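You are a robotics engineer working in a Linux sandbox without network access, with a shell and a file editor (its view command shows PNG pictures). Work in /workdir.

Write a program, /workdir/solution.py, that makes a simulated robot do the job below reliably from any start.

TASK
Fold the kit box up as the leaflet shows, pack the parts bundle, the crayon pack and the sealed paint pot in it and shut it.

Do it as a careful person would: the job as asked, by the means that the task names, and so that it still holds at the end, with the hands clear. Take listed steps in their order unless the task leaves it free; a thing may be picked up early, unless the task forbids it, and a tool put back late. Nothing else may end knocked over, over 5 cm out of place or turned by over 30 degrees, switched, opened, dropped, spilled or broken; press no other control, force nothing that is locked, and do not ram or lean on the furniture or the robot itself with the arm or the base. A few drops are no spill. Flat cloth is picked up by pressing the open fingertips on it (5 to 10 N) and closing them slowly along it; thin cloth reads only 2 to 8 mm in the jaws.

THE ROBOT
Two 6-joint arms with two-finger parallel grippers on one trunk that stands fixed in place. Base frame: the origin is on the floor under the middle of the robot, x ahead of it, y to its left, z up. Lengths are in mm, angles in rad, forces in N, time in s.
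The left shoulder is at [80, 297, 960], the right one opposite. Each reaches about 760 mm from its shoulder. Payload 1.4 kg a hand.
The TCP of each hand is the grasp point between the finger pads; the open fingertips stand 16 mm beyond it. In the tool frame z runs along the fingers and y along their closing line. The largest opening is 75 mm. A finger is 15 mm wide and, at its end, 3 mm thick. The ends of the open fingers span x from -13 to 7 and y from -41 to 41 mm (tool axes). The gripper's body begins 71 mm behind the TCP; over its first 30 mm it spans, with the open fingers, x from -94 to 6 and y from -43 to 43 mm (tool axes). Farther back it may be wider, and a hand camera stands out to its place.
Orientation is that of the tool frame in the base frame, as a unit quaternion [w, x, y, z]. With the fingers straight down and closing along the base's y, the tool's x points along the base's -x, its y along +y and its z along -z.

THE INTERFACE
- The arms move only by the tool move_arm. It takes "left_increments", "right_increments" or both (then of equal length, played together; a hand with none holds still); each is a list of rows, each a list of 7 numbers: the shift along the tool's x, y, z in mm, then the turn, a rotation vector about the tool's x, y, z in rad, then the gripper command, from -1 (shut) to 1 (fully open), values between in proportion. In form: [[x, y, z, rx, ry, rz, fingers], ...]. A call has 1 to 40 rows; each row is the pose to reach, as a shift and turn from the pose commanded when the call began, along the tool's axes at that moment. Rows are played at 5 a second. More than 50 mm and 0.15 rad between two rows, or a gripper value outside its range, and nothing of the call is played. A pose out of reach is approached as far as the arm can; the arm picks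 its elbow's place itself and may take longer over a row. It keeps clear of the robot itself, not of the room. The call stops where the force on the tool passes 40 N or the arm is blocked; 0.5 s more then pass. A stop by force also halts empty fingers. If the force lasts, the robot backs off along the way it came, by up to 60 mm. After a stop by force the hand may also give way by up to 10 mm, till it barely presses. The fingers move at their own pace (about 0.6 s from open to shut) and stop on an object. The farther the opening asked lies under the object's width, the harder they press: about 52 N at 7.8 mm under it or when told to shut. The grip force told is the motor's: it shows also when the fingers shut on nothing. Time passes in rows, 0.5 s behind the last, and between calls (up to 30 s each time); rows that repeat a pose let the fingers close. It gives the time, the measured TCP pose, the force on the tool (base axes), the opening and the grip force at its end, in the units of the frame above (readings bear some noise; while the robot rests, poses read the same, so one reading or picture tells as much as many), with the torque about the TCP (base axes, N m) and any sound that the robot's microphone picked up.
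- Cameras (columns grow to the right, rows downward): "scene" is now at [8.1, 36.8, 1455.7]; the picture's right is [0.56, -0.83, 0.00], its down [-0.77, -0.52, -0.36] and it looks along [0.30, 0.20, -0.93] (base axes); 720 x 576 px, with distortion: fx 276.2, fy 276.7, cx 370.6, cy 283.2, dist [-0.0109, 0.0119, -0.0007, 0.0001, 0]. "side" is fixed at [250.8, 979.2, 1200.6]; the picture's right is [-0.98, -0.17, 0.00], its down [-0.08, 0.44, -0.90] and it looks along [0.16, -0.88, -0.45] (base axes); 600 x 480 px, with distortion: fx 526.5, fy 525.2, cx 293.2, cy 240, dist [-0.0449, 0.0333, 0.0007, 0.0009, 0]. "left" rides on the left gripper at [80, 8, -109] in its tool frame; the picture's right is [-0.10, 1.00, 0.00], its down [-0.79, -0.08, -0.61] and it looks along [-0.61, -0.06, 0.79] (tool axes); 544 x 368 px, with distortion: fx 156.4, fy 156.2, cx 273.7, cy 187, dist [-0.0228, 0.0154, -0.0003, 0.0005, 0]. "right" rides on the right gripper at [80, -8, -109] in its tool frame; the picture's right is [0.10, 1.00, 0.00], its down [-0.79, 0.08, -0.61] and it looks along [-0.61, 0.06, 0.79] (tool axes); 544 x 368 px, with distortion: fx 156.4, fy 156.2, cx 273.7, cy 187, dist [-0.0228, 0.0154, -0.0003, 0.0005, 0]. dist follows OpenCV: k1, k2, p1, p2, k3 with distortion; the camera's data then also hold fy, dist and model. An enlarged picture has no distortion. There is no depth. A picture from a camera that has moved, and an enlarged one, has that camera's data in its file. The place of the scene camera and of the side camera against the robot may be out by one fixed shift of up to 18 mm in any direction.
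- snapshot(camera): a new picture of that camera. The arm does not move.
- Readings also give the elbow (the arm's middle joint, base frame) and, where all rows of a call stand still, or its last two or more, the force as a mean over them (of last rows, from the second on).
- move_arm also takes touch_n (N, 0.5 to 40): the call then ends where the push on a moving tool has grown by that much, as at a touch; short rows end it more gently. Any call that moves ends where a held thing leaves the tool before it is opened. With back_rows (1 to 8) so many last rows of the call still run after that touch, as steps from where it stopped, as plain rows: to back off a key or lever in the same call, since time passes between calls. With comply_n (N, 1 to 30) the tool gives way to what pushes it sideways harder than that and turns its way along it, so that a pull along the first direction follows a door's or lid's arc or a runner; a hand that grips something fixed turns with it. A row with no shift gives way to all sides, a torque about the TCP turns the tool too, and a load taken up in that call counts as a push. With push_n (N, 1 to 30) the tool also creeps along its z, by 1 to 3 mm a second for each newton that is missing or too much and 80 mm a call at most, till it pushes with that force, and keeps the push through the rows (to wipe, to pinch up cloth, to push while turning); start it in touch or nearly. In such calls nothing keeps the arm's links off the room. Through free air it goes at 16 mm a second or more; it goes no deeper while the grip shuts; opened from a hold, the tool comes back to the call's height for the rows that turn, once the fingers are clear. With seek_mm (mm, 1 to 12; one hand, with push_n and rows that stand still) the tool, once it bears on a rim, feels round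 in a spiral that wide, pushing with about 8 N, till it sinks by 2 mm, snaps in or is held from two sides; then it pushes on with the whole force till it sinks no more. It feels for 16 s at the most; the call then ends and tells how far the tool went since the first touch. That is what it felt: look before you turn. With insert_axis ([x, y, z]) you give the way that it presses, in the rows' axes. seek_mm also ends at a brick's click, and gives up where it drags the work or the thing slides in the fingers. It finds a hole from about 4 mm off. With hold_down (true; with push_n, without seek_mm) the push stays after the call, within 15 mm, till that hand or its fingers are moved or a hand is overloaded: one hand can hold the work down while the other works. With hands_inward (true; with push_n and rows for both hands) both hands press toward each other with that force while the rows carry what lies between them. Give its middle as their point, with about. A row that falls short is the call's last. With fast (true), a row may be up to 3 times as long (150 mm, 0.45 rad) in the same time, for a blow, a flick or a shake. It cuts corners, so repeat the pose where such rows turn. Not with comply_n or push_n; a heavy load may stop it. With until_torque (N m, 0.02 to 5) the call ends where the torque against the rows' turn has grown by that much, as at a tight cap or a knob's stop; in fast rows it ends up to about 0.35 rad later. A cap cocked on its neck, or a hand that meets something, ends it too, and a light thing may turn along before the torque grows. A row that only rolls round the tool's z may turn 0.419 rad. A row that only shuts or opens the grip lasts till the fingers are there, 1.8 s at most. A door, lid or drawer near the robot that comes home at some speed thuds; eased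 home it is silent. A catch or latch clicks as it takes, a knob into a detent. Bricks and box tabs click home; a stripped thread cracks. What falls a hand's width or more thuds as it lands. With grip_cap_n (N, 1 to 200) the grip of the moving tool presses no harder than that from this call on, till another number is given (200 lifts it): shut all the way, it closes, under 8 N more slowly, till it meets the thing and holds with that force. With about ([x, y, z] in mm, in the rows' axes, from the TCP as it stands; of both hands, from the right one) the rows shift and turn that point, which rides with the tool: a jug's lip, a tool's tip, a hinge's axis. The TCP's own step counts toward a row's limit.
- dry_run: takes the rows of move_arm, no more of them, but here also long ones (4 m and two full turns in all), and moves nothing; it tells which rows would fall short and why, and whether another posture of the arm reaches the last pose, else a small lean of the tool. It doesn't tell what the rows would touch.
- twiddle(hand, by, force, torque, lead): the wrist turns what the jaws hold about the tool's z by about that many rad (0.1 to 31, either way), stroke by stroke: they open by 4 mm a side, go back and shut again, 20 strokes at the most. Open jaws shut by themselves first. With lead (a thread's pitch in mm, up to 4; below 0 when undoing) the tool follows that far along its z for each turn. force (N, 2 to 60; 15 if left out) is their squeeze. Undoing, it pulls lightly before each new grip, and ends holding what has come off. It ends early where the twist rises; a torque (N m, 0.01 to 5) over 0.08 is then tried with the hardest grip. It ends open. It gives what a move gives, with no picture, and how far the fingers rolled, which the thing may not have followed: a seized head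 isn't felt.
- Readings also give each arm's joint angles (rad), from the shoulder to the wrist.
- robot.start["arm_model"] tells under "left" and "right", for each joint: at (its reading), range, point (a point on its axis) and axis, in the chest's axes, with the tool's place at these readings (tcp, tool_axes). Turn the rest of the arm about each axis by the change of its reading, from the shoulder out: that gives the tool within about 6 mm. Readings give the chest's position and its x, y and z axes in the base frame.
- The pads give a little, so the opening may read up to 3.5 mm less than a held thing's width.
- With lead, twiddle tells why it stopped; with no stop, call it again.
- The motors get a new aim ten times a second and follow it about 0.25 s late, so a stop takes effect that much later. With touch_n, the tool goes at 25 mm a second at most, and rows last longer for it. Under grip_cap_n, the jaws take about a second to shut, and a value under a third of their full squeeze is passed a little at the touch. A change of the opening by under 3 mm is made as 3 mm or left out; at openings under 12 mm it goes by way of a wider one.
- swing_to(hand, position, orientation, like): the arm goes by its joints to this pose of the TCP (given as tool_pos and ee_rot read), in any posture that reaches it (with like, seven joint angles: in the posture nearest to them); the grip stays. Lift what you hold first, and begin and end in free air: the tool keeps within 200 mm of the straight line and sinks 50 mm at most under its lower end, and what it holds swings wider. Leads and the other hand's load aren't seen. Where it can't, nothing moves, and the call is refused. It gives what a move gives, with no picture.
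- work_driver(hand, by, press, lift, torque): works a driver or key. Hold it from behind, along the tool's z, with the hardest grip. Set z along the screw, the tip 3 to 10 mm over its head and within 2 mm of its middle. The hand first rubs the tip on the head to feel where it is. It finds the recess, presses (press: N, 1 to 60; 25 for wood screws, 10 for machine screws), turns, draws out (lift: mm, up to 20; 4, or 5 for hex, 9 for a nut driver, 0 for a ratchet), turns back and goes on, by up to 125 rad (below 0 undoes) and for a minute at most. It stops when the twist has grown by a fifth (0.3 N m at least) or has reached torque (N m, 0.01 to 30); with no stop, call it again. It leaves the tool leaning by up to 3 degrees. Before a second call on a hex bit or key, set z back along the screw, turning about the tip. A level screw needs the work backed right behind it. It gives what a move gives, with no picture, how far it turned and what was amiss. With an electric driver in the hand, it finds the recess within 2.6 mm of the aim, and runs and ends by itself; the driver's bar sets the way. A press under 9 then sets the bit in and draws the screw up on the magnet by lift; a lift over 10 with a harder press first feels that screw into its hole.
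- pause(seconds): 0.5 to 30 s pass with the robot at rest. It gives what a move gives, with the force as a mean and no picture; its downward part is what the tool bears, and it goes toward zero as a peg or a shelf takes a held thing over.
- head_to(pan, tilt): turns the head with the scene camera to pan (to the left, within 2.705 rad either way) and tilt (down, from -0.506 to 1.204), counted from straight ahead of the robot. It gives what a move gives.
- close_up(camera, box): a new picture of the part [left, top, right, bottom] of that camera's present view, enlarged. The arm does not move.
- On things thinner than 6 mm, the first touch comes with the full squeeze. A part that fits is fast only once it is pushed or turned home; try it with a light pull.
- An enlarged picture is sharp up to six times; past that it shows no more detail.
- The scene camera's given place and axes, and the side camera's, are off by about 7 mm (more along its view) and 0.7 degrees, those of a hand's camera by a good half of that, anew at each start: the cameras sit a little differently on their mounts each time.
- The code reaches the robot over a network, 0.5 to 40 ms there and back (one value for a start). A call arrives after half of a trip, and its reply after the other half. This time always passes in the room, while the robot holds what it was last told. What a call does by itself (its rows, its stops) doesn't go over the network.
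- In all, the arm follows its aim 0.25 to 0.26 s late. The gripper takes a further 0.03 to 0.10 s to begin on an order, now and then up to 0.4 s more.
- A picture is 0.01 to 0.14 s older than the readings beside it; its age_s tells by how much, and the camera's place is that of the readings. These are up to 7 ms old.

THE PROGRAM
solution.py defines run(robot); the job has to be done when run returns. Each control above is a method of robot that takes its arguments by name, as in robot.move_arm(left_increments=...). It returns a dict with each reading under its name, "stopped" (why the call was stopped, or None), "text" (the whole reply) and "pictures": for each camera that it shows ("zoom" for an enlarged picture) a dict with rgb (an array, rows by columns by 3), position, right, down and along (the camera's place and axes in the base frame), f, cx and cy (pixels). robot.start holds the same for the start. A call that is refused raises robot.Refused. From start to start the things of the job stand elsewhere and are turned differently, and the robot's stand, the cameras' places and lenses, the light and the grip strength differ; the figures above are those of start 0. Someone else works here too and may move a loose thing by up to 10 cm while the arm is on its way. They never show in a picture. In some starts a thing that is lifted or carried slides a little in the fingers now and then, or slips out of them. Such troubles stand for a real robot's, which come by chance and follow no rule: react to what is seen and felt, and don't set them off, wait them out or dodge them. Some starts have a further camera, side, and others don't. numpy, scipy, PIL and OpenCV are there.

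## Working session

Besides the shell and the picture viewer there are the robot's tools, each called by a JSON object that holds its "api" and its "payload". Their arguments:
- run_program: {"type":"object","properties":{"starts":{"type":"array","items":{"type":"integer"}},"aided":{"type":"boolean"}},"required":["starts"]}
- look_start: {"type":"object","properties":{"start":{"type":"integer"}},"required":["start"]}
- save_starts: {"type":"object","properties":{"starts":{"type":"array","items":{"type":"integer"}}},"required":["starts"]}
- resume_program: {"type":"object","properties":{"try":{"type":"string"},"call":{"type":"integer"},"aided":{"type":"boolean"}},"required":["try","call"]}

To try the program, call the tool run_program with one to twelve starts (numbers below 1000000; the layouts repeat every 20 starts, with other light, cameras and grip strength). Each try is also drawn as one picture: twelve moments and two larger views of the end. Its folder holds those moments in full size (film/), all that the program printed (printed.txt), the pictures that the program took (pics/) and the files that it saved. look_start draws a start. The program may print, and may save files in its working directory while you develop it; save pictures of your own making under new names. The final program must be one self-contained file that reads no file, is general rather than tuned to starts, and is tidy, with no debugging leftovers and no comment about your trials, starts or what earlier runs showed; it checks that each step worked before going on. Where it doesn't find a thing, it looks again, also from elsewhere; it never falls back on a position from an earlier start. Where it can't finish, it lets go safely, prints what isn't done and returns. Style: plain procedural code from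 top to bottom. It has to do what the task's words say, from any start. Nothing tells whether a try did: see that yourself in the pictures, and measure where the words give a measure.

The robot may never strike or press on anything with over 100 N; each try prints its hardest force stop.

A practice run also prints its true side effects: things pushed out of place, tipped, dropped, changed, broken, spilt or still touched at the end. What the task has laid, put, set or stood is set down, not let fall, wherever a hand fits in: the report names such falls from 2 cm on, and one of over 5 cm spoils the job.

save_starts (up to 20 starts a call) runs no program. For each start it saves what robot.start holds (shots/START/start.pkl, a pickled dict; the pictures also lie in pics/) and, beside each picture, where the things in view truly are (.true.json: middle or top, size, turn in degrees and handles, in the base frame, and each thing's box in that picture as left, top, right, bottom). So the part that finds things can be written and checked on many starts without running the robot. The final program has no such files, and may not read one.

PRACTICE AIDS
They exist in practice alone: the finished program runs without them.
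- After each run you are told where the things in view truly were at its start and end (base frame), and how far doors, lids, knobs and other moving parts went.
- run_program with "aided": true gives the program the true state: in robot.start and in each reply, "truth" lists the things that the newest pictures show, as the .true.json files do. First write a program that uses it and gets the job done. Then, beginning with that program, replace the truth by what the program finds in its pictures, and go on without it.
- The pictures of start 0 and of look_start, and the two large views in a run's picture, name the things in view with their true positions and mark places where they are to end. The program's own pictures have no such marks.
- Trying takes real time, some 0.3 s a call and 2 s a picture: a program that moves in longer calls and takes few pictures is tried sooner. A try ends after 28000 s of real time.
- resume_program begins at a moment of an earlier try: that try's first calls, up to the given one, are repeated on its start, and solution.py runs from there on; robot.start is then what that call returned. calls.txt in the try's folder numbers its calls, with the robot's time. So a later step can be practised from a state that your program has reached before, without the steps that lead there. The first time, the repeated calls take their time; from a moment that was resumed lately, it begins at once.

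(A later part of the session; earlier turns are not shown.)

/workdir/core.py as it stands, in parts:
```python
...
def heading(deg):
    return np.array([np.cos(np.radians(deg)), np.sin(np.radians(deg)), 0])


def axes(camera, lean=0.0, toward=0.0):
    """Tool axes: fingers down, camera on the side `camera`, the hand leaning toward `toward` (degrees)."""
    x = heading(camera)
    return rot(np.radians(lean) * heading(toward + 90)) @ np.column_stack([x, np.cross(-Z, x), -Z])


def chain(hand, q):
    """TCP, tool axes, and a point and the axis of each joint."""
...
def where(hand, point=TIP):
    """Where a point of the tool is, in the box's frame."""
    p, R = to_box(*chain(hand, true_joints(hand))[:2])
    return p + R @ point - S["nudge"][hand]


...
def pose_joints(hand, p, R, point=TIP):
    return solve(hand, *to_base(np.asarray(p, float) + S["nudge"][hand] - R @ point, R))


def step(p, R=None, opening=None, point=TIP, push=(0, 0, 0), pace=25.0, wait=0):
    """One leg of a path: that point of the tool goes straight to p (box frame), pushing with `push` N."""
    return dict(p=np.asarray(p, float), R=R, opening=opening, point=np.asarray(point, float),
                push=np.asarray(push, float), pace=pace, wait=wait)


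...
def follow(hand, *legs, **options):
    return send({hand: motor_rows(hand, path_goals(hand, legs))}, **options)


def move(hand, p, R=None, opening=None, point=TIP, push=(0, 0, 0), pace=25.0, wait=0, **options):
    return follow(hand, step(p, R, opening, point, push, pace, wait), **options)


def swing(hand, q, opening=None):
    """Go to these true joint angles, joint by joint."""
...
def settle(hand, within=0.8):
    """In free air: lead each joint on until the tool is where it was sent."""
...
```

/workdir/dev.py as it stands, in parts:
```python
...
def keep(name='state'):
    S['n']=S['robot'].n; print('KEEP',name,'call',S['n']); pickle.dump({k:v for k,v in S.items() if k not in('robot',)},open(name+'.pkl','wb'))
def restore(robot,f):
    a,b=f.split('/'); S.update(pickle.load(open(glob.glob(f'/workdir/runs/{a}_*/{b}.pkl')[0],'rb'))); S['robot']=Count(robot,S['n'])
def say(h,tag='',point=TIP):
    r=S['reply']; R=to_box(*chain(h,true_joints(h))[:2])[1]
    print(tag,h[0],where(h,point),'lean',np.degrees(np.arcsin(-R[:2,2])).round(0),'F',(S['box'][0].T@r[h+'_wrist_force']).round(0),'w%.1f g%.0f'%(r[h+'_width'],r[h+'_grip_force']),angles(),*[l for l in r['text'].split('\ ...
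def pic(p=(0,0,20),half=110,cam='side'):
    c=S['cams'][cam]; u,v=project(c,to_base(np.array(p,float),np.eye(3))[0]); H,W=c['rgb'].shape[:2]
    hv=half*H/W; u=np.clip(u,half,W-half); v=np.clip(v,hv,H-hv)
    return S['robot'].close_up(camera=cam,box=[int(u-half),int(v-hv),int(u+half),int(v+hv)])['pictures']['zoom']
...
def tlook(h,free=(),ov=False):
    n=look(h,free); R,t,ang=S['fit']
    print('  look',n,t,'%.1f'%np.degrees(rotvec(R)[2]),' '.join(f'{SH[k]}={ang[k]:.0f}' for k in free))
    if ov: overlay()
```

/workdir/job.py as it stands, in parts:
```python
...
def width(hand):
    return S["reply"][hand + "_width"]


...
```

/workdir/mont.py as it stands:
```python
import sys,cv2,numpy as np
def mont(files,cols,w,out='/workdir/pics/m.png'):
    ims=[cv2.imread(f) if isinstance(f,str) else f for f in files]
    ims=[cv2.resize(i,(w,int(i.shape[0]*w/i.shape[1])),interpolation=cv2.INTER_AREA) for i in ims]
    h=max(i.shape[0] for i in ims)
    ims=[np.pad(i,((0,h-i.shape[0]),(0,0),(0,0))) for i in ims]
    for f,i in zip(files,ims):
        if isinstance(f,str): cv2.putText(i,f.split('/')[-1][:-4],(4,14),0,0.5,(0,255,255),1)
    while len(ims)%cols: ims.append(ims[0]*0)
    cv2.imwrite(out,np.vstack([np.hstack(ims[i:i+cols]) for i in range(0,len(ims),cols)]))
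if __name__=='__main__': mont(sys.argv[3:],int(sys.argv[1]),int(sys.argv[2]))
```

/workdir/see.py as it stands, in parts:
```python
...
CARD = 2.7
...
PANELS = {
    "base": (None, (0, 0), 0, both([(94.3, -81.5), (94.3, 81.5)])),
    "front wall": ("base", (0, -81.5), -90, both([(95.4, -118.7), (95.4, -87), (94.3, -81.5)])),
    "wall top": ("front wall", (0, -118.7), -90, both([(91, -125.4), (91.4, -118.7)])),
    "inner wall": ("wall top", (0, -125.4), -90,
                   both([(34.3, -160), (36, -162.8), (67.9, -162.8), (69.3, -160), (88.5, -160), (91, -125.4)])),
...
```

View /workdir/pics/m.png

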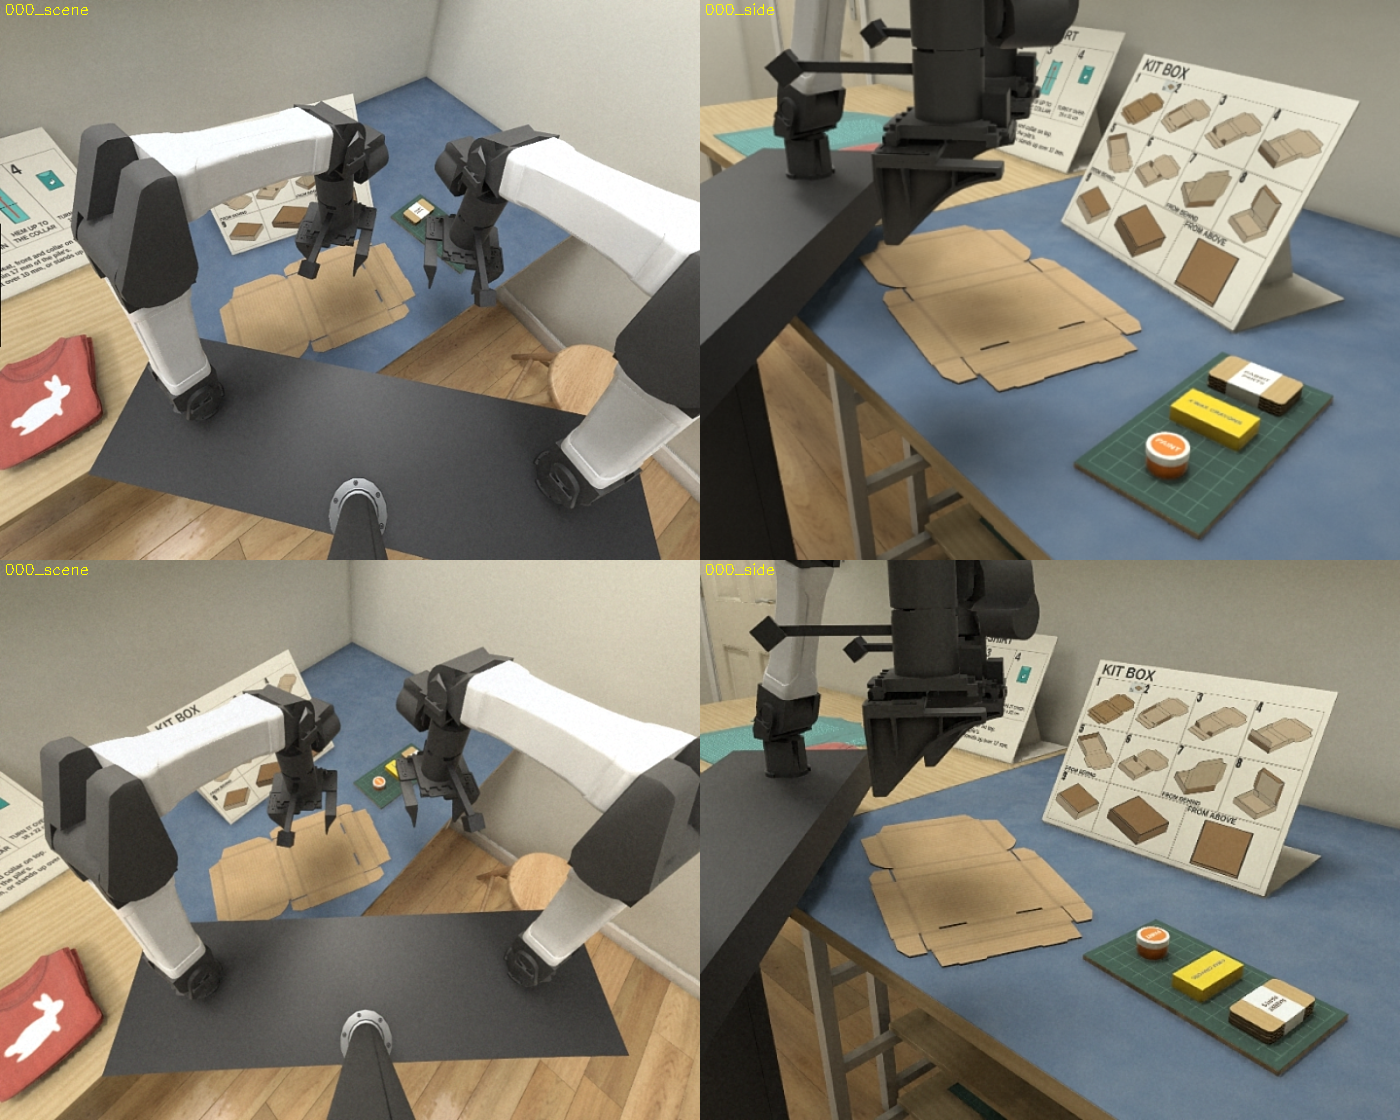

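```bash
cd /workdir; for r in 017 018 019 026; do echo == $r; ls runs/${r}_*; tail -n 24 runs/${r}_*/printed.txt | cut -c1-150; done
```

```text
== 017
calls.txt
film
film.png
pics
printed.txt
solution.py
state.pkl
10 l [-70.7  -3.    2.1] lean [10.  0.] F [-3.  3. 19.] w58.5 g14 LS=22
15 l [-68.9  -3.6   0.1] lean [16.  0.] F [-2.  5. 17.] w45.6 g0 LS=10 box [375.0, 121.0, 741.0] 35.0 t0
20 l [-69.   -4.1  -1.1] lean [21.  0.] F [-3.  3. 17.] w28.5 g0 LS=10 box [373.0, 119.0, 741.0] 35.0 t0
open l [-78.1  -4.6   3.9] lean [22.  1.] F [ 1. -3.  6.] w66.1 g0 LS=10
back l [-75.9  -5.3   5.2] lean [-1.  1.] F [1. 1. 6.] w66.5 g0 LS=10 box [374.0, 119.0, 741.0] 35.0 t0
squeeze l [-72.5  -4.4   3.6] lean [-2.  1.] F [-3.  1. 18.] w54.7 g13 LS=10
10 l [-75.2  -4.4   2.3] lean [12.  1.] F [-4.  3. 18.] w52.8 g10 LS=31
15 l [-77.2  -4.6   0.8] lean [17.  1.] F [-5.  4. 16.] w42.2 g2 LS=31 box [377.0, 122.0, 741.0] 35.0 t0
20 l [-83.2  -3.6   0.3] lean [23.  1.] F [-5.  2. 17.] w33.4 g11 LS=27 box [380.0, 125.0, 741.0] 36.0 t0
25 l [-87.1  -2.9   1.5] lean [29.  0.] F [-7.  2. 16.] w33.4 g10 LS=33
30 l [-86.7  -2.8   0.9] lean [34.  0.] F [-9.  5. 17.] w33.4 g10 LS=37
open l [-84.1  -0.8   3.6] lean [34.  1.] F [ 0. -3.  4.] w65.7 g0 LS=14 box [382.0, 128.0, 741.0] 36.0 t0
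back l [-78.4  -1.    5.6] lean [-1.  0.] F [-1. -4.  9.] w66.1 g0 LS=14 box [385.0, 130.0, 741.0] 36.0 t0
squeeze l [-71.1  -1.    4. ] lean [-2.  0.] F [-2. -2. 18.] w38.8 g0 LS=14 box [383.0, 129.0, 741.0] 35.0 t0
20 l [-79.6  -0.    1.1] lean [22. -0.] F [-5.  2. 16.] w33.4 g12 LS=40 box [383.0, 128.0, 741.0] 35.0 t0
25 l [-81.8   0.4   1.3] lean [28. -0.] F [-6.  2. 19.] w33.4 g11 LS=45
30 l [-81.1   0.7   0.7] lean [33. -0.] F [-6.  3. 16.] w32.7 g15 LS=51
35 l [-81.5   1.    0.8] lean [37. -1.] F [-7.  2. 16.] w32.7 g14 LS=55
40 l [-81.9   1.4   0.2] lean [43. -1.] F [-8.  3. 16.] w32.3 g13 LS=61
KEEP state call 66
open l [-80.    0.6   3.4] lean [43.  0.] F [ 2. -4.  3.] w65.7 g0 LS=28 box [385.0, 130.0, 741.0] 35.0 t0
wait l [-105.4   -0.    27.3] lean [43.  0.] F [ 2. -3.  3.] w65.7 g0 LS=28 box [385.0, 131.0, 741.0] 35.0 t0
wait l [-105.3    0.1   26.9] lean [43.  0.] F [ 1. -4.  3.] w65.7 g0 LS=28
wait l [-105.     0.2   26.7] lean [43.  0.] F [ 2. -4.  3.] w65.7 g0 LS=28
== 018
calls.txt
film
film.png
pics
printed.txt
solution.py
state.pkl
open l [-81.9   0.5   3.1] lean [44.  1.] F [-2. -1.  4.] w65.7 g0 LS=28 box [384.0, 129.0, 741.0] 35.0 t0
press l [-66.9  -1.7   3. ] lean [-2.  1.] F [ 0.  0. 19.] w72.6 g1 LS=28 box [385.0, 131.0, 741.0] 35.0 t0
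squeeze l [-66.4  -1.6   3.2] lean [-2.  0.] F [-1.  3. 19.] w58.1 g10 LS=28 box [384.0, 129.0, 741.0] 35.0 t0
5 l [-70.9  -1.1   1.6] lean [ 6. -0.] F [-1. -2. 21.] w52.4 g9 LS=44
10 l [-73.7  -2.1   2.2] lean [12.  0.] F [-2. -1. 19.] w46.4 g7 LS=54 box [385.0, 130.0, 741.0] 35.0 t0
15 l [-81.9  -2.5   1.9] lean [18.  0.] F [-1. -6. 21.] w28.9 g12 LS=56 box [392.0, 136.0, 741.0] 36.0 t0
KEEP state call 80
== 019
calls.txt
film
film.png
pics
printed.txt
solution.py
state.pkl
20 l [-85.4  -2.2   6.7] lean [20.  0.] F [-2.  1. 14.] w22.4 g21 LS=64
   ! stopped in row 8 (left hand): the held thing left the tool; the commanded pose is now the measured one []
30 l [-86.4   1.4   5.8] lean [29. -1.] F [ 0. -1.  0.] w2.7 g21 LS=118 box [388.0, 135.0, 742.0] 36.0 t0
40 l [-82.7   0.9   0.7] lean [39. -1.] F [-5.  3. 12.] w2.7 g21 LS=127 box [391.0, 134.0, 741.0] 35.0 t0
45 l [-82.5   0.3   2.8] lean [44. -1.] F [-5.  3.  7.] w2.3 g59 LS=132 RS=1 box [393.0, 135.0, 741.0] 35.0 t0
    T [ -4.7 -82.7 -16. ]
55 l [-77.6  -2.2  13.2] lean [52. -1.] F [-6.  4. 11.] w2.7 g58 LS=135 RS=4 LFE=-1 LBE=-1 BW=1 box [398.0, 135.0, 747.0] 35.0 t4
    T [  -8.5 -149.3   -5. ]
62 l [-74.5  -7.5  11.3] lean [57. -1.] F [-10.   7.  14.] w3.4 g58 LS=138 RS=3 LFE=-7 LBE=-7 BW=1 box [404.0, 134.0, 747.0] 36.0 t3
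    T [ -42.3 -282.4    6. ]
KEEP state call 89
back l [-80.9   1.3   6.8] lean [ 9. -0.] F [ 2. -5.  4.] w1.9 g58 LS=99 RS=1 LFE=-1 LBE=-1 box [392.0, 139.0, 742.0] 36.0 t0
open l [-103.6    0.     9.9] lean [10.  0.] F [ 1. -3.  3.] w49.8 g0 LS=79 RS=1 LFE=-1 LBE=-1 box [392.0, 138.0, 741.0] 36.0 t0
up l [-103.    -0.9   62.3] lean [10.  0.] F [ 1.  1. -2.] w49.8 g0 LS=79 RS=1 LFE=-1 LBE=-1
== 026
calls.txt
film
film.png
ls.pkl
ov01.png
pics
pin2.pkl
printed.txt
solution.py
  look 100 [-0.7 -3.   1.3] -0.1 
pin l [-91.9  -3.9   2.1] lean [-3.  1.] F [ 1. -2. 24.] w46.0 g0  box [376.0, 122.0, 741.0] 35.0 t0
squeeze l [-90.7  -3.9   2.6] lean [-3.  1.] F [-1. -2. 24.] w39.5 g17  box [376.0, 121.0, 741.0] 35.0 t0
24 l [-92.6  -2.9   0.5] lean [24.  0.] F [-2. -2. 27.] w33.8 g17 LS=28
30 l [-94.1  -2.4   0.5] lean [30. -0.] F [-5.  2. 29.] w31.9 g13 LS=34
36 l [-93.2  -1.8   0.1] lean [36. -0.] F [-4.  3. 29.] w31.9 g13 LS=40
up l [-91.7  -4.1  17.4] lean [37.  1.] F [-1. -2. -4.] w30.0 g0 LS=15 box [376.0, 122.0, 741.0] 35.0 t0
pin2 l [-66.2   1.3   1.6] lean [-1.  0.] F [ 0.  1. 26.] w74.5 g0 LS=15
KEEP pin2 call 42
squeeze2 l [-66.6   1.4   1.8] lean [-1. -0.] F [-1.  2. 25.] w63.1 g4 LS=16 box [375.0, 121.0, 741.0] 35.0 t0
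10 62 l [-69.6   1.6   0.7] lean [11. -1.] F [-3.  3. 31.] w56.6 g13 LS=37
20 59 l [-73.7   2.4   0.2] lean [21. -1.] F [-3.  2. 27.] w46.7 g4 LS=50 box [377.0, 123.0, 741.0] 35.0 t0
30 54 l [-76.6   2.7  -0.7] lean [31. -1.] F [-5.  4. 26.] w39.1 g5 LS=58 FW=1 box [380.0, 125.0, 741.0] 35.0 t0
40 48 l [-77.4   2.3  -1.6] lean [42. -1.] F [-8.  6. 29.] w35.3 g4 LS=63 FW=1 box [383.0, 127.0, 741.0] 36.0 t0
45 45 l [-80.2   2.7  -1. ] lean [48. -1.] F [-7.  2. 26.] w32.3 g5 LS=65 FW=1 box [383.0, 128.0, 741.0] 36.0 t0
close l [-80.4   3.3  -1.3] lean [48. -1.] F [-9.  4. 28.] w32.3 g6 LS=65 FW=1
close l [-80.4   3.5  -1.9] lean [48. -2.] F [-9.  2. 28.] w32.3 g6 LS=66 FW=1
off l [-97.6   1.7  74. ] lean [20. -0.] F [ 2. -4. -3.] w65.7 g0 LS=35 FW=1 box [386.0, 131.0, 742.0] 36.0 t0
  look 81 [12.   3.1  1.1] 1.1 LS=34
KEEP ls call 53
```

```bash
cd /workdir
cat > solution.py <<'E'
import sys; sys.path.insert(0,'/workdir')
from job import *
def run(robot):
    restore(robot,'026/pin2')
    hand='left'; side=1; inward=0; L=37.2; hinge=np.array([-94,0,0.]); n=heading(inward)
    if chain(hand,S['goal'][hand])[1][:,1]@S['box'][0][:,0]<0: side=-1
    R = lambda lean: axes(inward + 90 * side, lean, inward)
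    p=where(hand); move(hand,p+[0,0,0],pace=10); move(hand,p+[0,0,25]);
    outer=lambda w:(0,-side*w/2,16)
    move(hand,hinge-42*n+25*Z,R(-6),44,outer(44))
    move(hand,hinge-40*n+5*Z,R(-6),44,outer(44),pace=10); settle(hand); say(hand,'over',outer(44))
    move(hand,hinge-38*n+0.5*Z,R(-6),44,outer(44),pace=3,wait=1); say(hand,'down',outer(44)); keep('down')
    pic((-100,0,10),60)
    move(hand,hinge-33*n+2*Z,R(-6),26,outer(26),pace=3,wait=3,grip_cap_n=25); say(hand,'26',outer(width(hand)))
    move(hand,hinge-28*n+9*Z,R(-6),14,outer(14),pace=3,wait=3); say(hand,'14',outer(width(hand)))
    pic((-100,0,10),60)
    move(hand,hinge-10*n+20*Z,R(-3),0,outer(3),pace=6,wait=3); say(hand,'0',outer(width(hand)))
    pic((-100,0,10),60)
    keep()
E
```

```text
(no output)
```

{"api": "resume_program", "payload": {"try": "026_start18", "call": 42, "aided": true}}

```text
start 18: the program ran to its end; ended at 76 s after 14 calls; force stops 0; side effects: kit box left side is still touched; picture: runs/030_start18/film.png
truly, at the start (base frame, mm): kit box middle [376.0, 122.0, 741.0], turned 35.0 degrees; parts bundle middle [658.0, -39.0, 755.0], turned -37.0 degrees; kit box inside top [375.0, 123.0, 743.0], turned 35.0 degrees; crayon pack middle [610.0, -103.0, 755.0], turned -37.0 degrees; sealed paint pot middle [563.0, -168.0, 759.0], turned -37.0 degrees; kit box left side middle [284.0, 57.0, 741.0], turned to 0.0 degrees (shut 90.0, open 0.0); kit box left front ear middle [342.0, -25.0, 741.0], turned to 0.0 degrees (shut 90.0, open 0.0); kit box back wall middle [319.0, 204.0, 741.0], turned to -0.0 degrees (shut 90.0, open 0.0); kit box left back ear middle [227.0, 139.0, 741.0], turned to 0.0 degrees (shut 90.0, open 0.0); kit box front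 wall middle [434.0, 40.0, 741.0], turned to -0.0 degrees (shut 90.0, open 0.0); kit box wall top middle [446.0, 22.0, 741.0], turned to 0.0 degrees (shut 90.0, open 0.0); kit box right side middle [468.0, 187.0, 741.0], turned to 0.0 degrees (shut 90.0, open 0.0); kit box inner wall middle [459.0, 4.0, 741.0], turned to 0.0 degrees (shut 90.0, open 0.0); kit box lid middle [264.0, 282.0, 741.0], turned to 0.0 degrees (shut 90.0, open 0.0); kit box right back ear middle [411.0, 268.0, 741.0], turned to 0.0 degrees (shut 90.0, open 0.0); kit box left lid wing middle [178.0, 225.0, 741.0], turned to 0.0 degrees (shut 90.0, open 0.0)
truly, at the end (base frame, mm): kit box middle [386.0, 129.0, 741.0], turned 36.0 degrees; parts bundle middle [658.0, -39.0, 755.0], turned -37.0 degrees; kit box inside top [385.0, 130.0, 743.0], turned 36.0 degrees; crayon pack middle [610.0, -103.0, 755.0], turned -37.0 degrees; sealed paint pot middle [563.0, -168.0, 759.0], turned -37.0 degrees; kit box left side middle [300.0, 67.0, 756.0], turned to 50.3 degrees (shut 90.0, open 0.0); kit box left back ear middle [242.0, 148.0, 756.0], turned to 0.1 degrees (shut 90.0, open 0.0); kit box left front ear middle [359.0, -15.0, 756.0], turned to 0.0 degrees (shut 90.0, open 0.0); kit box front wall middle [444.0, 47.0, 742.0], turned to 0.1 degrees (shut 90.0, open 0.0); kit box back wall middle [327.0, 210.0, 741.0], turned to 0.0 degrees (shut 90.0, open 0.0); kit box wall top middle [457.0, 30.0, 742.0], turned to -0.0 degrees (shut 90.0, open 0.0); kit box inner wall middle [469.0, 12.0, 742.0], turned to -0.0 degrees (shut 90.0, open 0.0); kit box left lid wing middle [186.0, 229.0, 742.0], turned to 0.0 degrees (shut 90.0, open 0.0); kit box lid middle [272.0, 287.0, 741.0], turned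 to -0.0 degrees (shut 90.0, open 0.0); kit box right side middle [477.0, 194.0, 742.0], turned to 0.2 degrees (shut 90.0, open 0.0); kit box right back ear middle [419.0, 275.0, 742.0], turned to 0.1 degrees (shut 90.0, open 0.0)
truly, parts that move: kit box left side turns from 90 (shut) to 0 (open) degrees: 0 at the start, 0 to 50.3 on the way, 50.3 at the end; kit box left front ear turns from 90 (shut) to 0 (open) degrees: 0 at the start, 0 to 0 on the way, 0 at the end; kit box back wall turns from 90 (shut) to 0 (open) degrees: -0 at the start, -0 to 0.1 on the way, 0 at the end; kit box left back ear turns from 90 (shut) to 0 (open) degrees: 0 at the start, 0 to 0.1 on the way, 0.1 at the end; kit box front wall turns from 90 (shut) to 0 (open) degrees: -0 at the start, -0 to 0.1 on the way, 0.1 at the end; kit box wall top turns from 90 (shut) to 0 (open) degrees: 0 at the start, 0 to 0 on the way, -0 at the end; kit box right side turns from 90 (shut) to 0 (open) degrees: 0 at the start, 0 to 0.2 on the way, 0.2 at the end; kit box inner wall turns from 90 (shut) to 0 (open) degrees: 0 at the start, 0 to 0 on the way, -0 at the end
over l [-135.     2.9    5.3] lean [-6. -0.] F [-0. -4. -2.] w44.1 g0 LS=15
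down l [-133.6    2.3    2.5] lean [-6.  0.] F [-1.  3.  5.] w44.1 g0 LS=15
KEEP down call 50
26 l [-129.3    2.2    4.7] lean [-6. -0.] F [-1.  1.  3.] w27.4 g5 LS=17
14 l [-123.6    0.2   12.7] lean [-6. -0.] F [ 1.  1. -1.] w16.0 g10 LS=31 box [377.0, 122.0, 741.0] 35.0 t0
0 l [-104.9    0.1   22.6] lean [-4.  0.] F [-1. -5. -2.] w9.1 g21 LS=50 box [386.0, 129.0, 742.0] 36.0 t0
KEEP state call 56
```

```bash
cd /workdir; cat > solution.py <<'E'
import sys; sys.path.insert(0,'/workdir')
from job import *
def run(robot):
    restore(robot,'030/state')
    hand='left'; side=1; inward=0; L=37.2; hinge=np.array([-94,0,0.]); n=heading(inward)
    if chain(hand,S['goal'][hand])[1][:,1]@S['box'][0][:,0]<0: side=-1
    R = lambda lean: axes(inward + 90 * side, lean, inward)
    at=lambda a,r=24: hinge+r*(-np.cos(np.radians(a))*n+np.sin(np.radians(a))*Z)+1.35*Z
    move(hand,at(80),R(-3),0,pace=6,wait=3,grip_cap_n=200); say(hand,'0')
    pic((-100,0,10),60)
    for a in (100,120,130):
        move(hand,at(a),R(a-90),0,pace=15,wait=1); say(hand,str(a))
    pic((-100,0,10),60)
    move(hand,at(85),R(-5),0,pace=25); say(hand,'back')
    move(hand,at(85),None,20,wait=1); say(hand,'open')
    move(hand,at(85,60),None,20); say(hand,'off')
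    tlook(hand,['left side'])
    keep()
E
```

```text
(no output)
```

{"api": "resume_program", "payload": {"try": "030_start18", "call": 56, "aided": true}}

```text
start 18: the program ran to its end; ended at 87 s after 10 calls; force stops 0; side effects: none; picture: runs/031_start18/film.png
truly, at the start (base frame, mm): kit box middle [376.0, 122.0, 741.0], turned 35.0 degrees; parts bundle middle [658.0, -39.0, 755.0], turned -37.0 degrees; kit box inside top [375.0, 123.0, 743.0], turned 35.0 degrees; crayon pack middle [610.0, -103.0, 755.0], turned -37.0 degrees; sealed paint pot middle [563.0, -168.0, 759.0], turned -37.0 degrees; kit box left side middle [284.0, 57.0, 741.0], turned to 0.0 degrees (shut 90.0, open 0.0); kit box left front ear middle [342.0, -25.0, 741.0], turned to 0.0 degrees (shut 90.0, open 0.0); kit box back wall middle [319.0, 204.0, 741.0], turned to -0.0 degrees (shut 90.0, open 0.0); kit box left back ear middle [227.0, 139.0, 741.0], turned to 0.0 degrees (shut 90.0, open 0.0); kit box front wall middle [434.0, 40.0, 741.0], turned to -0.0 degrees (shut 90.0, open 0.0); kit box wall top middle [446.0, 22.0, 741.0], turned to 0.0 degrees (shut 90.0, open 0.0); kit box right side middle [468.0, 187.0, 741.0], turned to 0.0 degrees (shut 90.0, open 0.0); kit box inner wall middle [459.0, 4.0, 741.0], turned to 0.0 degrees (shut 90.0, open 0.0); kit box lid middle [264.0, 282.0, 741.0], turned to 0.0 degrees (shut 90.0, open 0.0); kit box right back ear middle [411.0, 268.0, 741.0], turned to 0.0 degrees (shut 90.0, open 0.0); kit box left lid wing middle [178.0, 225.0, 741.0], turned to 0.0 degrees (shut 90.0, open 0.0)
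truly, at the end (base frame, mm): kit box middle [378.0, 122.0, 742.0], turned 35.0 degrees; parts bundle middle [658.0, -39.0, 755.0], turned -37.0 degrees; kit box inside top [377.0, 123.0, 743.0], turned 35.0 degrees; crayon pack middle [610.0, -103.0, 755.0], turned -37.0 degrees; sealed paint pot middle [563.0, -168.0, 759.0], turned -37.0 degrees; kit box left side middle [295.0, 63.0, 759.0], turned to 66.4 degrees (shut 90.0, open 0.0); kit box left back ear middle [238.0, 144.0, 758.0], turned to 0.1 degrees (shut 90.0, open 0.0); kit box left front ear middle [354.0, -19.0, 758.0], turned to 0.0 degrees (shut 90.0, open 0.0); kit box back wall middle [320.0, 204.0, 742.0], turned to -0.0 degrees (shut 90.0, open 0.0); kit box front wall middle [436.0, 40.0, 742.0], turned to 0.2 degrees (shut 90.0, open 0.0); kit box wall top middle [449.0, 22.0, 742.0], turned to -0.0 degrees (shut 90.0, open 0.0); kit box inner wall middle [461.0, 5.0, 742.0], turned to -0.0 degrees (shut 90.0, open 0.0); kit box left lid wing middle [179.0, 223.0, 742.0], turned to 0.0 degrees (shut 90.0, open 0.0); kit box right side middle [470.0, 187.0, 742.0], turned to 0.3 degrees (shut 90.0, open 0.0); kit box lid middle [265.0, 281.0, 741.0], turned to 0.0 degrees (shut 90.0, open 0.0); kit box right back ear middle [412.0, 268.0, 742.0], turned to 0.4 degrees (shut 90.0, open 0.0)
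truly, parts that move: kit box left side turns from 90 (shut) to 0 (open) degrees: 0 at the start, 0 to 128.7 on the way, 66.4 at the end; kit box left front ear turns from 90 (shut) to 0 (open) degrees: 0 at the start, 0 to 0 on the way, 0 at the end; kit box back wall turns from 90 (shut) to 0 (open) degrees: -0 at the start, -0.1 to 0.2 on the way, -0 at the end; kit box left back ear turns from 90 (shut) to 0 (open) degrees: 0 at the start, 0 to 0.1 on the way, 0.1 at the end; kit box front wall turns from 90 (shut) to 0 (open) degrees: -0 at the start, -0 to 0.2 on the way, 0.2 at the end; kit box wall top turns from 90 (shut) to 0 (open) degrees: 0 at the start, 0 to 0 on the way, -0 at the end; kit box right side turns from 90 (shut) to 0 (open) degrees: 0 at the start, 0 to 0.3 on the way, 0.3 at the end; kit box inner wall turns from 90 (shut) to 0 (open) degrees: 0 at the start, 0 to 0 on the way, -0 at the end
0 l [-92.1  -1.7  31.7] lean [-5.  1.] F [-1.  2.  0.] w1.9 g58 LS=83 box [381.0, 122.0, 742.0] 35.0 t0
100 l [-86.7  -0.6  30.1] lean [9. 0.] F [-1.  4.  5.] w1.9 g58 LS=98 box [380.0, 121.0, 742.0] 35.0 t0
120 l [-78.7   0.5  27.1] lean [29. -0.] F [-2.  2.  2.] w1.9 g58 LS=118
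130 l [-76.2   0.7  24.1] lean [40.  0.] F [-2.  4.  2.] w1.9 g58 LS=129 box [378.0, 121.0, 741.0] 35.0 t0
back l [-95.6  -1.   31.5] lean [-5.  0.] F [ 1. -1.  1.] w1.9 g58 LS=85 box [377.0, 120.0, 742.0] 35.0 t0
open l [-95.9  -1.8  31.3] lean [-5.  0.] F [ 1. -3.  2.] w20.1 g0 LS=70 box [378.0, 121.0, 742.0] 36.0 t0
off l [-97.8   0.6  61.8] lean [-5.  0.] F [ 1. -1. -3.] w19.8 g0 LS=66 box [378.0, 122.0, 742.0] 35.0 t0
  look 62 [ 5.1 -4.3  0. ] 0.8 LS=0
KEEP state call 66
```

```bash
cd /workdir; cat > job.py <<'E'
from dev import *


def inner_tip(side, width):
    return (0, side * (width / 2 + 1.6), 16)


def outer_pad(side, width):
    return (0, -side * width / 2, 16)


def best_side(hand, poses):
    """Of the two ways round for the tool, the one that leaves the joints most room. poses(side): (p, R, point)."""
    return max((1, -1), key=lambda side: min(min(pose_joints(hand, *pose)[1] for pose in poses(side)), 0.5)
               - 0.02 * np.abs(pose_joints(hand, *poses(side)[0])[0] - S["goal"][hand]).max())


def travel(hand, p, R, opening, point=TIP, height=75):
    """Up, over at that height, and down to p."""
    here = where(hand)
    if here[2] < height - 10:
        move(hand, [here[0], here[1], height], pace=40)
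    swing(hand, pose_joints(hand, [p[0], p[1], max(p[2], height)], R, point)[0], opening)
    if p[2] < height:
        move(hand, p, R, opening, point, pace=25)


def pin(hand, spot, R, opening, point, force=20):
    """Set one fingertip down on the card and press."""
    move(hand, spot + 5 * Z, R, opening, point, pace=12)
    settle(hand)
    follow(hand, step(spot - 2 * Z, R, opening, point, pace=3), step(spot, R, opening, point, (0, 0, -force), pace=4))


def width(hand):
    return S["reply"][hand + "_width"]


def crease(hand, hinge, inward, length, side, leans=(24, 36)):
    """With one fingertip on the card beside a hinge, the other lifts the edge beyond it."""
    R = lambda lean: axes(inward + 90 * side, lean, inward)
    tip = lambda w=None: inner_tip(side, width(hand) if w is None else w)
    down = (0, 0, -29)
    spot, span = hinge + 5 * heading(inward), length + 5 - 3.2
    pin(hand, spot, R(-3.3), span + 7, tip(span + 7), 29); say(hand, "pin", tip())
    move(hand, spot, None, span - 9, tip(span), down, wait=4, grip_cap_n=20); say(hand, "squeeze", tip())
    for lean in leans:
        move(hand, spot, R(lean), span - 9, tip(), down, pace=12); say(hand, str(lean), tip())
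    follow(hand, step(spot, None, None, tip(), pace=10), step(spot + 16 * Z, None, None, tip(), pace=8)); say(hand, "up", tip())


def scoop(hand, hinge, inward, length, side, most):
    """Take a slightly raised panel by its rim, and fold it over to that angle."""
    n = heading(inward)
    R = lambda lean: axes(inward + 90 * side, lean, inward)
    foot, w = hinge * [1, 1, 0], length + 7
    move(hand, foot - (length + 3) * n + 22 * Z, R(-6), w, outer_pad(side, w), pace=20)
    move(hand, foot - (length + 3) * n + 6 * Z, R(-6), w, outer_pad(side, w), pace=10)
    settle(hand)
    move(hand, foot - (length + 1) * n, R(-6), w, outer_pad(side, w), pace=3, wait=1); say(hand, "down", outer_pad(side, w))
    follow(hand, step(foot - (length - 4) * n + 1 * Z, R(-6), 26, outer_pad(side, 26), pace=4, wait=2),
           step(foot - (length - 9) * n + 7 * Z, R(-6), 14, outer_pad(side, 14), pace=4, wait=2), grip_cap_n=200); say(hand, "14")
    rim = lambda angle: foot + 1.35 * Z + (length - 12) * (np.sin(np.radians(angle)) * Z - np.cos(np.radians(angle)) * n)
    follow(hand, step(foot - 10 * n + (length - 19) * Z, R(-4), 0, pace=7), step(rim(85), R(-4), 0, pace=7, wait=1)); say(hand, "pinch")
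    follow(hand, *[step(rim(angle), R(angle - 90), 0, pace=20) for angle in (105, 120, most)], step(rim(most), wait=1)); say(hand, "over")
    follow(hand, *[step(rim(angle), R(angle - 90), 0, pace=25) for angle in (115, 95)], step(rim(95), None, 40, wait=2),
           step(rim(95) + 35 * Z, None, 40)); say(hand, "off")


def fold_up(hand, name, most=136):
    _, (u, v), lies, outline = PANELS[name]
    hinge, inward = np.array([u, v, CARD]), lies + 180
    length = max(np.subtract(outline, (u, v)) @ heading(lies)[:2])
    side = best_side(hand, lambda side: [(hinge + z * Z, axes(inward + 90 * side, lean, inward), TIP)
                                         for z, lean in ((0, -6), (20, most - 90))])
    travel(hand, hinge + 45 * Z, axes(inward + 90 * side), length + 9, inner_tip(side, length + 9))
    tlook(hand)
    crease(hand, hinge, inward, length, side)
    scoop(hand, hinge, inward, length, side, most)
    S["angle"][name] = 75
    tlook(hand, [name])


def fold_front_ear(hand, which):
    """One fingertip holds the base down while the other goes round the ear's hinge."""
    m = 1 if which == "left" else -1
    corner = np.array([-94 * m, -78.1, CARD])
    spot = corner + [54 * m, 12, 0]
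    poses = []
    for edge in ((-20, 10), (-18, -3), (-15, -13), (-6, -18), (4, -19), (12, -15), (18, -9), (21, 1), (20, 10), (17, 17)):
        d = np.subtract((54, 12), edge)
        w = np.sqrt(d @ d - 36)
        way = 90 + m * (np.degrees(np.arctan2(d[1], d[0]) + np.arctan2(6, w)) - 90)
        poses.append((axes(way + 90 * m, 7, way), w - 1.6, inner_tip(m, w - 1.6)))
    travel(hand, spot + 50 * Z, *poses[0])
    tlook(hand, [which + " side"])
    pin(hand, spot, *poses[0], 16); say(hand, "pin", poses[0][2])
    for k in (1, 4, 7):
        follow(hand, *[step(spot, *pose, (0, 0, -16), pace=15) for pose in poses[k:k + 3]], grip_cap_n=200); say(hand, "sweep", poses[k + 2][2])
    keep("ear")
    follow(hand, *[step(spot, *pose, (0, 0, -16), pace=25) for pose in poses[8:5:-1]],
           step(spot, *poses[6], pace=15), step(spot + 50 * Z, *poses[6], pace=15)); say(hand, "off")
    S["angle"][which + " front ear"] = 80
    tlook(hand, [which + " side", which + " front ear"], True)
E
cat > solution.py <<'E'
import sys; sys.path.insert(0,'/workdir')
from job import *
def run(robot):
    restore(robot,'022/cal')
    fold_up('left','left side')
    fold_up('left','right side'); keep('sides')
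    fold_front_ear('left','left'); pic((-60,-60,10),90)
    keep()
E
```

```text
(no output)
```

{"api": "resume_program", "payload": {"try": "022_start18", "call": 24, "aided": true}}

```text
start 18: the program ran to its end; ended at 120 s after 57 calls; force stops 0; side effects: none; picture: runs/032_start18/film.png
truly, at the start (base frame, mm): kit box middle [376.0, 122.0, 741.0], turned 35.0 degrees; parts bundle middle [658.0, -39.0, 755.0], turned -37.0 degrees; kit box inside top [375.0, 123.0, 743.0], turned 35.0 degrees; crayon pack middle [610.0, -103.0, 755.0], turned -37.0 degrees; sealed paint pot middle [563.0, -168.0, 759.0], turned -37.0 degrees; kit box left side middle [284.0, 57.0, 741.0], turned to 0.0 degrees (shut 90.0, open 0.0); kit box left front ear middle [342.0, -25.0, 741.0], turned to 0.0 degrees (shut 90.0, open 0.0); kit box back wall middle [319.0, 204.0, 741.0], turned to -0.0 degrees (shut 90.0, open 0.0); kit box left back ear middle [227.0, 139.0, 741.0], turned to 0.0 degrees (shut 90.0, open 0.0); kit box front wall middle [434.0, 40.0, 741.0], turned to -0.0 degrees (shut 90.0, open 0.0); kit box wall top middle [446.0, 22.0, 741.0], turned to 0.0 degrees (shut 90.0, open 0.0); kit box right side middle [468.0, 187.0, 741.0], turned to 0.0 degrees (shut 90.0, open 0.0); kit box inner wall middle [459.0, 4.0, 741.0], turned to 0.0 degrees (shut 90.0, open 0.0); kit box lid middle [264.0, 282.0, 741.0], turned to 0.0 degrees (shut 90.0, open 0.0); kit box right back ear middle [411.0, 268.0, 741.0], turned to 0.0 degrees (shut 90.0, open 0.0); kit box left lid wing middle [178.0, 225.0, 741.0], turned to 0.0 degrees (shut 90.0, open 0.0)
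truly, at the end (base frame, mm): kit box middle [378.0, 119.0, 742.0], turned 35.0 degrees; parts bundle middle [658.0, -39.0, 755.0], turned -37.0 degrees; kit box inside top [378.0, 121.0, 743.0], turned 35.0 degrees; crayon pack middle [610.0, -103.0, 755.0], turned -37.0 degrees; sealed paint pot middle [563.0, -168.0, 759.0], turned -37.0 degrees; kit box left front ear middle [360.0, 1.0, 767.0], turned to 68.0 degrees (shut 90.0, open 0.0); kit box front wall middle [436.0, 37.0, 742.0], turned to 0.3 degrees (shut 90.0, open 0.0); kit box wall top middle [448.0, 19.0, 742.0], turned to 0.0 degrees (shut 90.0, open 0.0); kit box inner wall middle [460.0, 1.0, 742.0], turned to -0.0 degrees (shut 90.0, open 0.0); kit box left side middle [295.0, 61.0, 758.0], turned to 65.3 degrees (shut 90.0, open 0.0); kit box right front ear middle [519.0, 94.0, 759.0], turned to -1.4 degrees (shut 90.0, open 0.0); kit box right side middle [461.0, 176.0, 759.0], turned to 69.5 degrees (shut 90.0, open 0.0); kit box left back ear middle [238.0, 143.0, 758.0], turned to -0.4 degrees (shut 90.0, open 0.0); kit box back wall middle [321.0, 202.0, 742.0], turned to -0.0 degrees (shut 90.0, open 0.0); kit box right back ear middle [405.0, 258.0, 758.0], turned to -1.4 degrees (shut 90.0, open 0.0); goods board middle [610.0, -103.0, 743.0], turned -37.0 degrees
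truly, parts that move: kit box left side turns from 90 (shut) to 0 (open) degrees: 0 at the start, 0 to 134.6 on the way, 65.3 at the end; kit box left front ear turns from 90 (shut) to 0 (open) degrees: 0 at the start, -0.5 to 135.9 on the way, 68 at the end; kit box back wall turns from 90 (shut) to 0 (open) degrees: -0 at the start, -0.2 to 0.2 on the way, -0 at the end; kit box left back ear turns from 90 (shut) to 0 (open) degrees: 0 at the start, -0.4 to 0.1 on the way, -0.4 at the end; kit box front wall turns from 90 (shut) to 0 (open) degrees: -0 at the start, -0 to 0.4 on the way, 0.3 at the end; kit box wall top turns from 90 (shut) to 0 (open) degrees: 0 at the start, 0 to 0 on the way, 0 at the end; kit box right side turns from 90 (shut) to 0 (open) degrees: 0 at the start, 0 to 135.6 on the way, 69.5 at the end; kit box inner wall turns from 90 (shut) to 0 (open) degrees: 0 at the start, 0 to 0 on the way, -0 at the end
asured one []
up l [-92.   -0.6  10.4] lean [37. -0.] F [-0. -0.  0.] w30.4 g0 LS=15 box [377.0, 122.0, 742.0] 35.0 t0
down l [-132.8    1.4    2.6] lean [-6.  0.] F [-1.  3.  5.] w44.5 g0 LS=15 box [377.0, 122.0, 741.0] 35.0 t0
14 l [-114.9   -0.    13.6] lean [-6. -0.] F [1. 2. 0.] w16.0 g11 LS=30 box [379.0, 124.0, 741.0] 35.0 t0
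pinch l [-93.5  -0.3  31.6] lean [-5.  0.] F [-2.  1. -0.] w1.9 g58 LS=83 box [379.0, 122.0, 742.0] 35.0 t0
over l [-75.5   0.5  22.3] lean [46. -0.] F [-2.  3.  2.] w1.9 g58 LS=135 box [378.0, 120.0, 741.0] 35.0 t0
off l [-91.1  -0.8  60.9] lean [5. 0.] F [ 1. -1. -3.] w39.9 g0 LS=70 box [376.0, 120.0, 741.0] 36.0 t0
  look 81 [ 0.3 -0.   0.5] 0.9 LS=64
  look 73 [ 0.9  0.3 -0.8] 0.0 
pin l [88.5 -0.5 -1.7] lean [3. 0.] F [-4.  4. 27.] w46.0 g0 LS=70
squeeze l [88.5 -1.7 -2.1] lean [3. 0.] F [ 3. -2. 26.] w39.1 g16 LS=70 box [378.0, 121.0, 741.0] 35.0 t0
24 l [86.7  0.  -1.8] lean [-22.   1.] F [ 4. -4. 25.] w35.3 g11 LS=70 RS=28
36 l [87.4 -0.3 -2.3] lean [-34.   1.] F [ 3. -2. 27.] w33.4 g22 LS=70 RS=39 box [378.0, 121.0, 741.0] 36.0 t0
up l [91.4  1.1 20.3] lean [-36.  -0.] F [-0. -0. -3.] w29.6 g0 LS=70 RS=15 box [377.0, 121.0, 741.0] 36.0 t0
down l [130.2   0.8  -0.4] lean [ 6. -0.] F [1. 0. 3.] w43.7 g0 LS=70 RS=15
14 l [114.9  -0.3  12.5] lean [ 6. -0.] F [ 2. -2. -0.] w15.2 g8 LS=70 RS=30 box [375.0, 118.0, 742.0] 35.0 t0
pinch l [94.3  0.4 30. ] lean [5. 0.] F [ 3. -4.  0.] w2.3 g58 LS=70 RS=83 box [375.0, 118.0, 742.0] 36.0 t0
over l [75.9 -2.1 23.9] lean [-47.   0.] F [-0. -0.  4.] w1.9 g58 LS=69 RS=136 RFE=-1 RBE=-1 box [383.0, 120.0, 741.0] 36.0 t0
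off l [91.4  1.4 60.1] lean [-5. -0.] F [ 1. -3. -3.] w39.9 g0 LS=69 RS=70 RFE=-1 RBE=-1 box [381.0, 119.0, 742.0] 35.0 t0
  look 96 [ 3.9 -2.7  0. ] -0.4 RS=69
KEEP sides call 66
  look 75 [-2.7 -5.2  0.1] 0.1 LS=64
pin l [-40.8 -64.3   2.7] lean [7. 1.] F [ 0. -0. 14.] w71.8 g0 LS=69 RS=70 RFE=-1 RBE=-1 box [381.0, 119.0, 741.0] 35.0 t0
sweep l [-39.6 -64.3   2.4] lean [5. 3.] F [ 1. -7. 15.] w65.0 g0 LS=78 RS=70 LFE=23 RFE=-1 RBE=-1
sweep l [-40.5 -65.    2.2] lean [5. 4.] F [ 0. -3. 12.] w39.5 g0 LS=87 RS=70 LFE=71 RFE=-1 RBE=-1 box [381.0, 118.0, 741.0] 35.0 t0
sweep l [-43.7 -65.7   1.8] lean [8. 0.] F [-2.  1. 16.] w35.3 g0 LS=66 RS=70 LFE=136 RFE=-1 RBE=-1
KEEP ear call 78
off l [-56.2 -78.5  51.7] lean [5. 4.] F [ 0.  0. -3.] w40.3 g0 LS=65 RS=70 LFE=68 RFE=-1 RBE=-1 box [378.0, 119.0, 742.0] 35.0 t0
  look 64 [2.8 1.7 0. ] -0.3 LS=56 LFE=74
KEEP state call 81
```

```bash
cd /workdir; ls runs/032_start18 runs/032_start18/pics | tail -30; python3 mont.py 2 700 $(ls runs/032_start18/pics/*zoom*.png | tail -1) runs/032_start18/ov*.png; head -12 runs/032_start18/printed.txt
```

```text
runs/032_start18:
calls.txt
ear.pkl
film
film.png
ov01.png
pics
printed.txt
sides.pkl
solution.py
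state.pkl

runs/032_start18/pics:
034_left.json
034_left.png
060_left.json
060_left.png
064_left.json
064_left.png
084_left.json
084_left.png
088_left.json
088_left.png
100_left.json
100_left.png
101_zoom.json
101_zoom.png
  look 103 [-0.4 -2.1  0.8] -0.1 
pin l [-92.6   2.2   1.8] lean [-3.  0.] F [ 2.  1. 25.] w46.0 g0  box [376.0, 122.0, 741.0] 35.0 t0
squeeze l [-91.    3.    1.8] lean [-3. -0.] F [-1.  1. 24.] w39.1 g16  box [376.0, 121.0, 741.0] 35.0 t0
24 l [-90.3   3.4   0.4] lean [24. -1.] F [-5.  4. 29.] w36.5 g12 LS=30
36 l [-92.7   4.1  -0.3] lean [36. -1.] F [-2.  0. 28.] w33.4 g18 LS=40
   ! stopped in row 4 (left hand): the held thing left the tool; the commanded pose is now the measured one []
up l [-92.   -0.6  10.4] lean [37. -0.] F [-0. -0.  0.] w30.4 g0 LS=15 box [377.0, 122.0, 742.0] 35.0 t0
down l [-132.8    1.4    2.6] lean [-6.  0.] F [-1.  3.  5.] w44.5 g0 LS=15 box [377.0, 122.0, 741.0] 35.0 t0
14 l [-114.9   -0.    13.6] lean [-6. -0.] F [1. 2. 0.] w16.0 g11 LS=30 box [379.0, 124.0, 741.0] 35.0 t0
pinch l [-93.5  -0.3  31.6] lean [-5.  0.] F [-2.  1. -0.] w1.9 g58 LS=83 box [379.0, 122.0, 742.0] 35.0 t0
over l [-75.5   0.5  22.3] lean [46. -0.] F [-2.  3.  2.] w1.9 g58 LS=135 box [378.0, 120.0, 741.0] 35.0 t0
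off l [-91.1  -0.8  60.9] lean [5. 0.] F [ 1. -1. -3.] w39.9 g0 LS=70 box [376.0, 120.0, 741.0] 36.0 t0
```

View /workdir/pics/m.png

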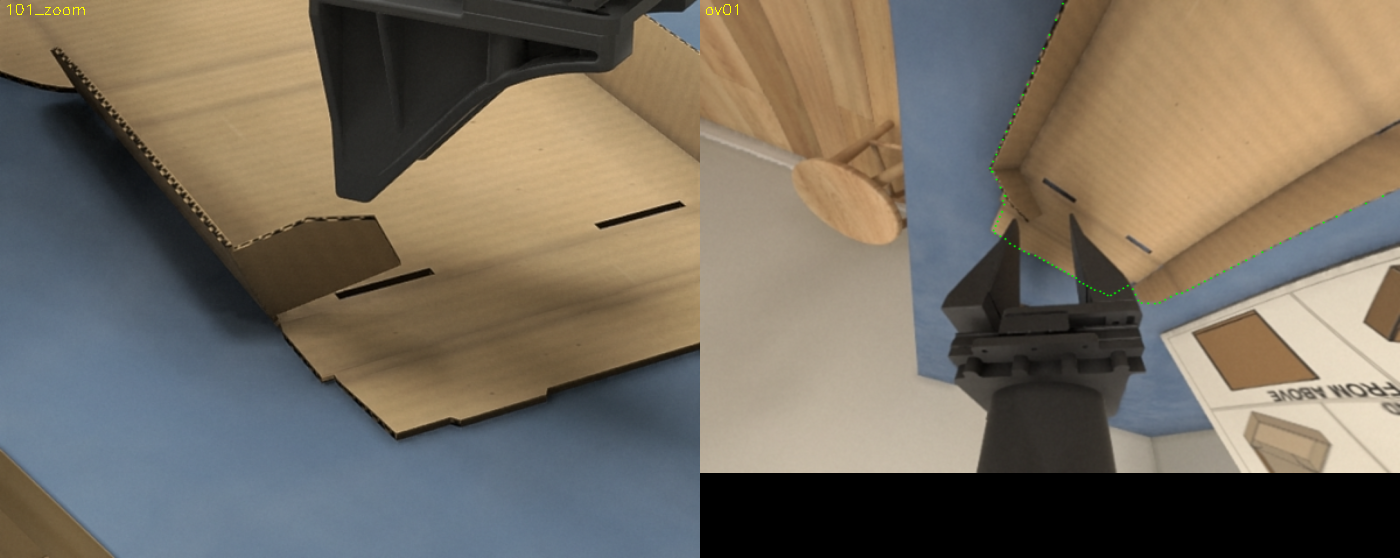

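```bash
cd /workdir
cat > solution.py <<'E'
import sys; sys.path.insert(0,'/workdir')
from job import *
def run(robot):
    restore(robot,'032/ear'); hand='left'; m=1
    corner = np.array([-94 * m, -78.1, CARD])
    spot = corner + [54 * m, 12, 0]
    poses = []
    for edge in ((-20, 10), (-18, -3), (-15, -13), (-6, -18), (4, -19), (12, -15), (18, -9), (21, 1), (20, 10), (17, 17)):
        d = np.subtract((54, 12), edge)
        w = np.sqrt(d @ d - 36)
        way = 90 + m * (np.degrees(np.arctan2(d[1], d[0]) + np.arctan2(6, w)) - 90)
        poses.append((axes(way + 90 * m, 7, way), w - 1.6, inner_tip(m, w - 1.6)))
    S['reply']=S['robot'].pause(seconds=8); say(hand,'held')
    for pose in poses[8:4:-1]:
        move(hand,spot,*pose,(0,0,-16),pace=8); say(hand,'back')
    follow(hand,step(spot, *poses[5], pace=15), step(spot + 50 * Z, *poses[5], pace=15)); say(hand, "off")
    fold_front_ear('left','right'); pic((0,-60,10),110)
    keep()
E
```

```text
(no output)
```

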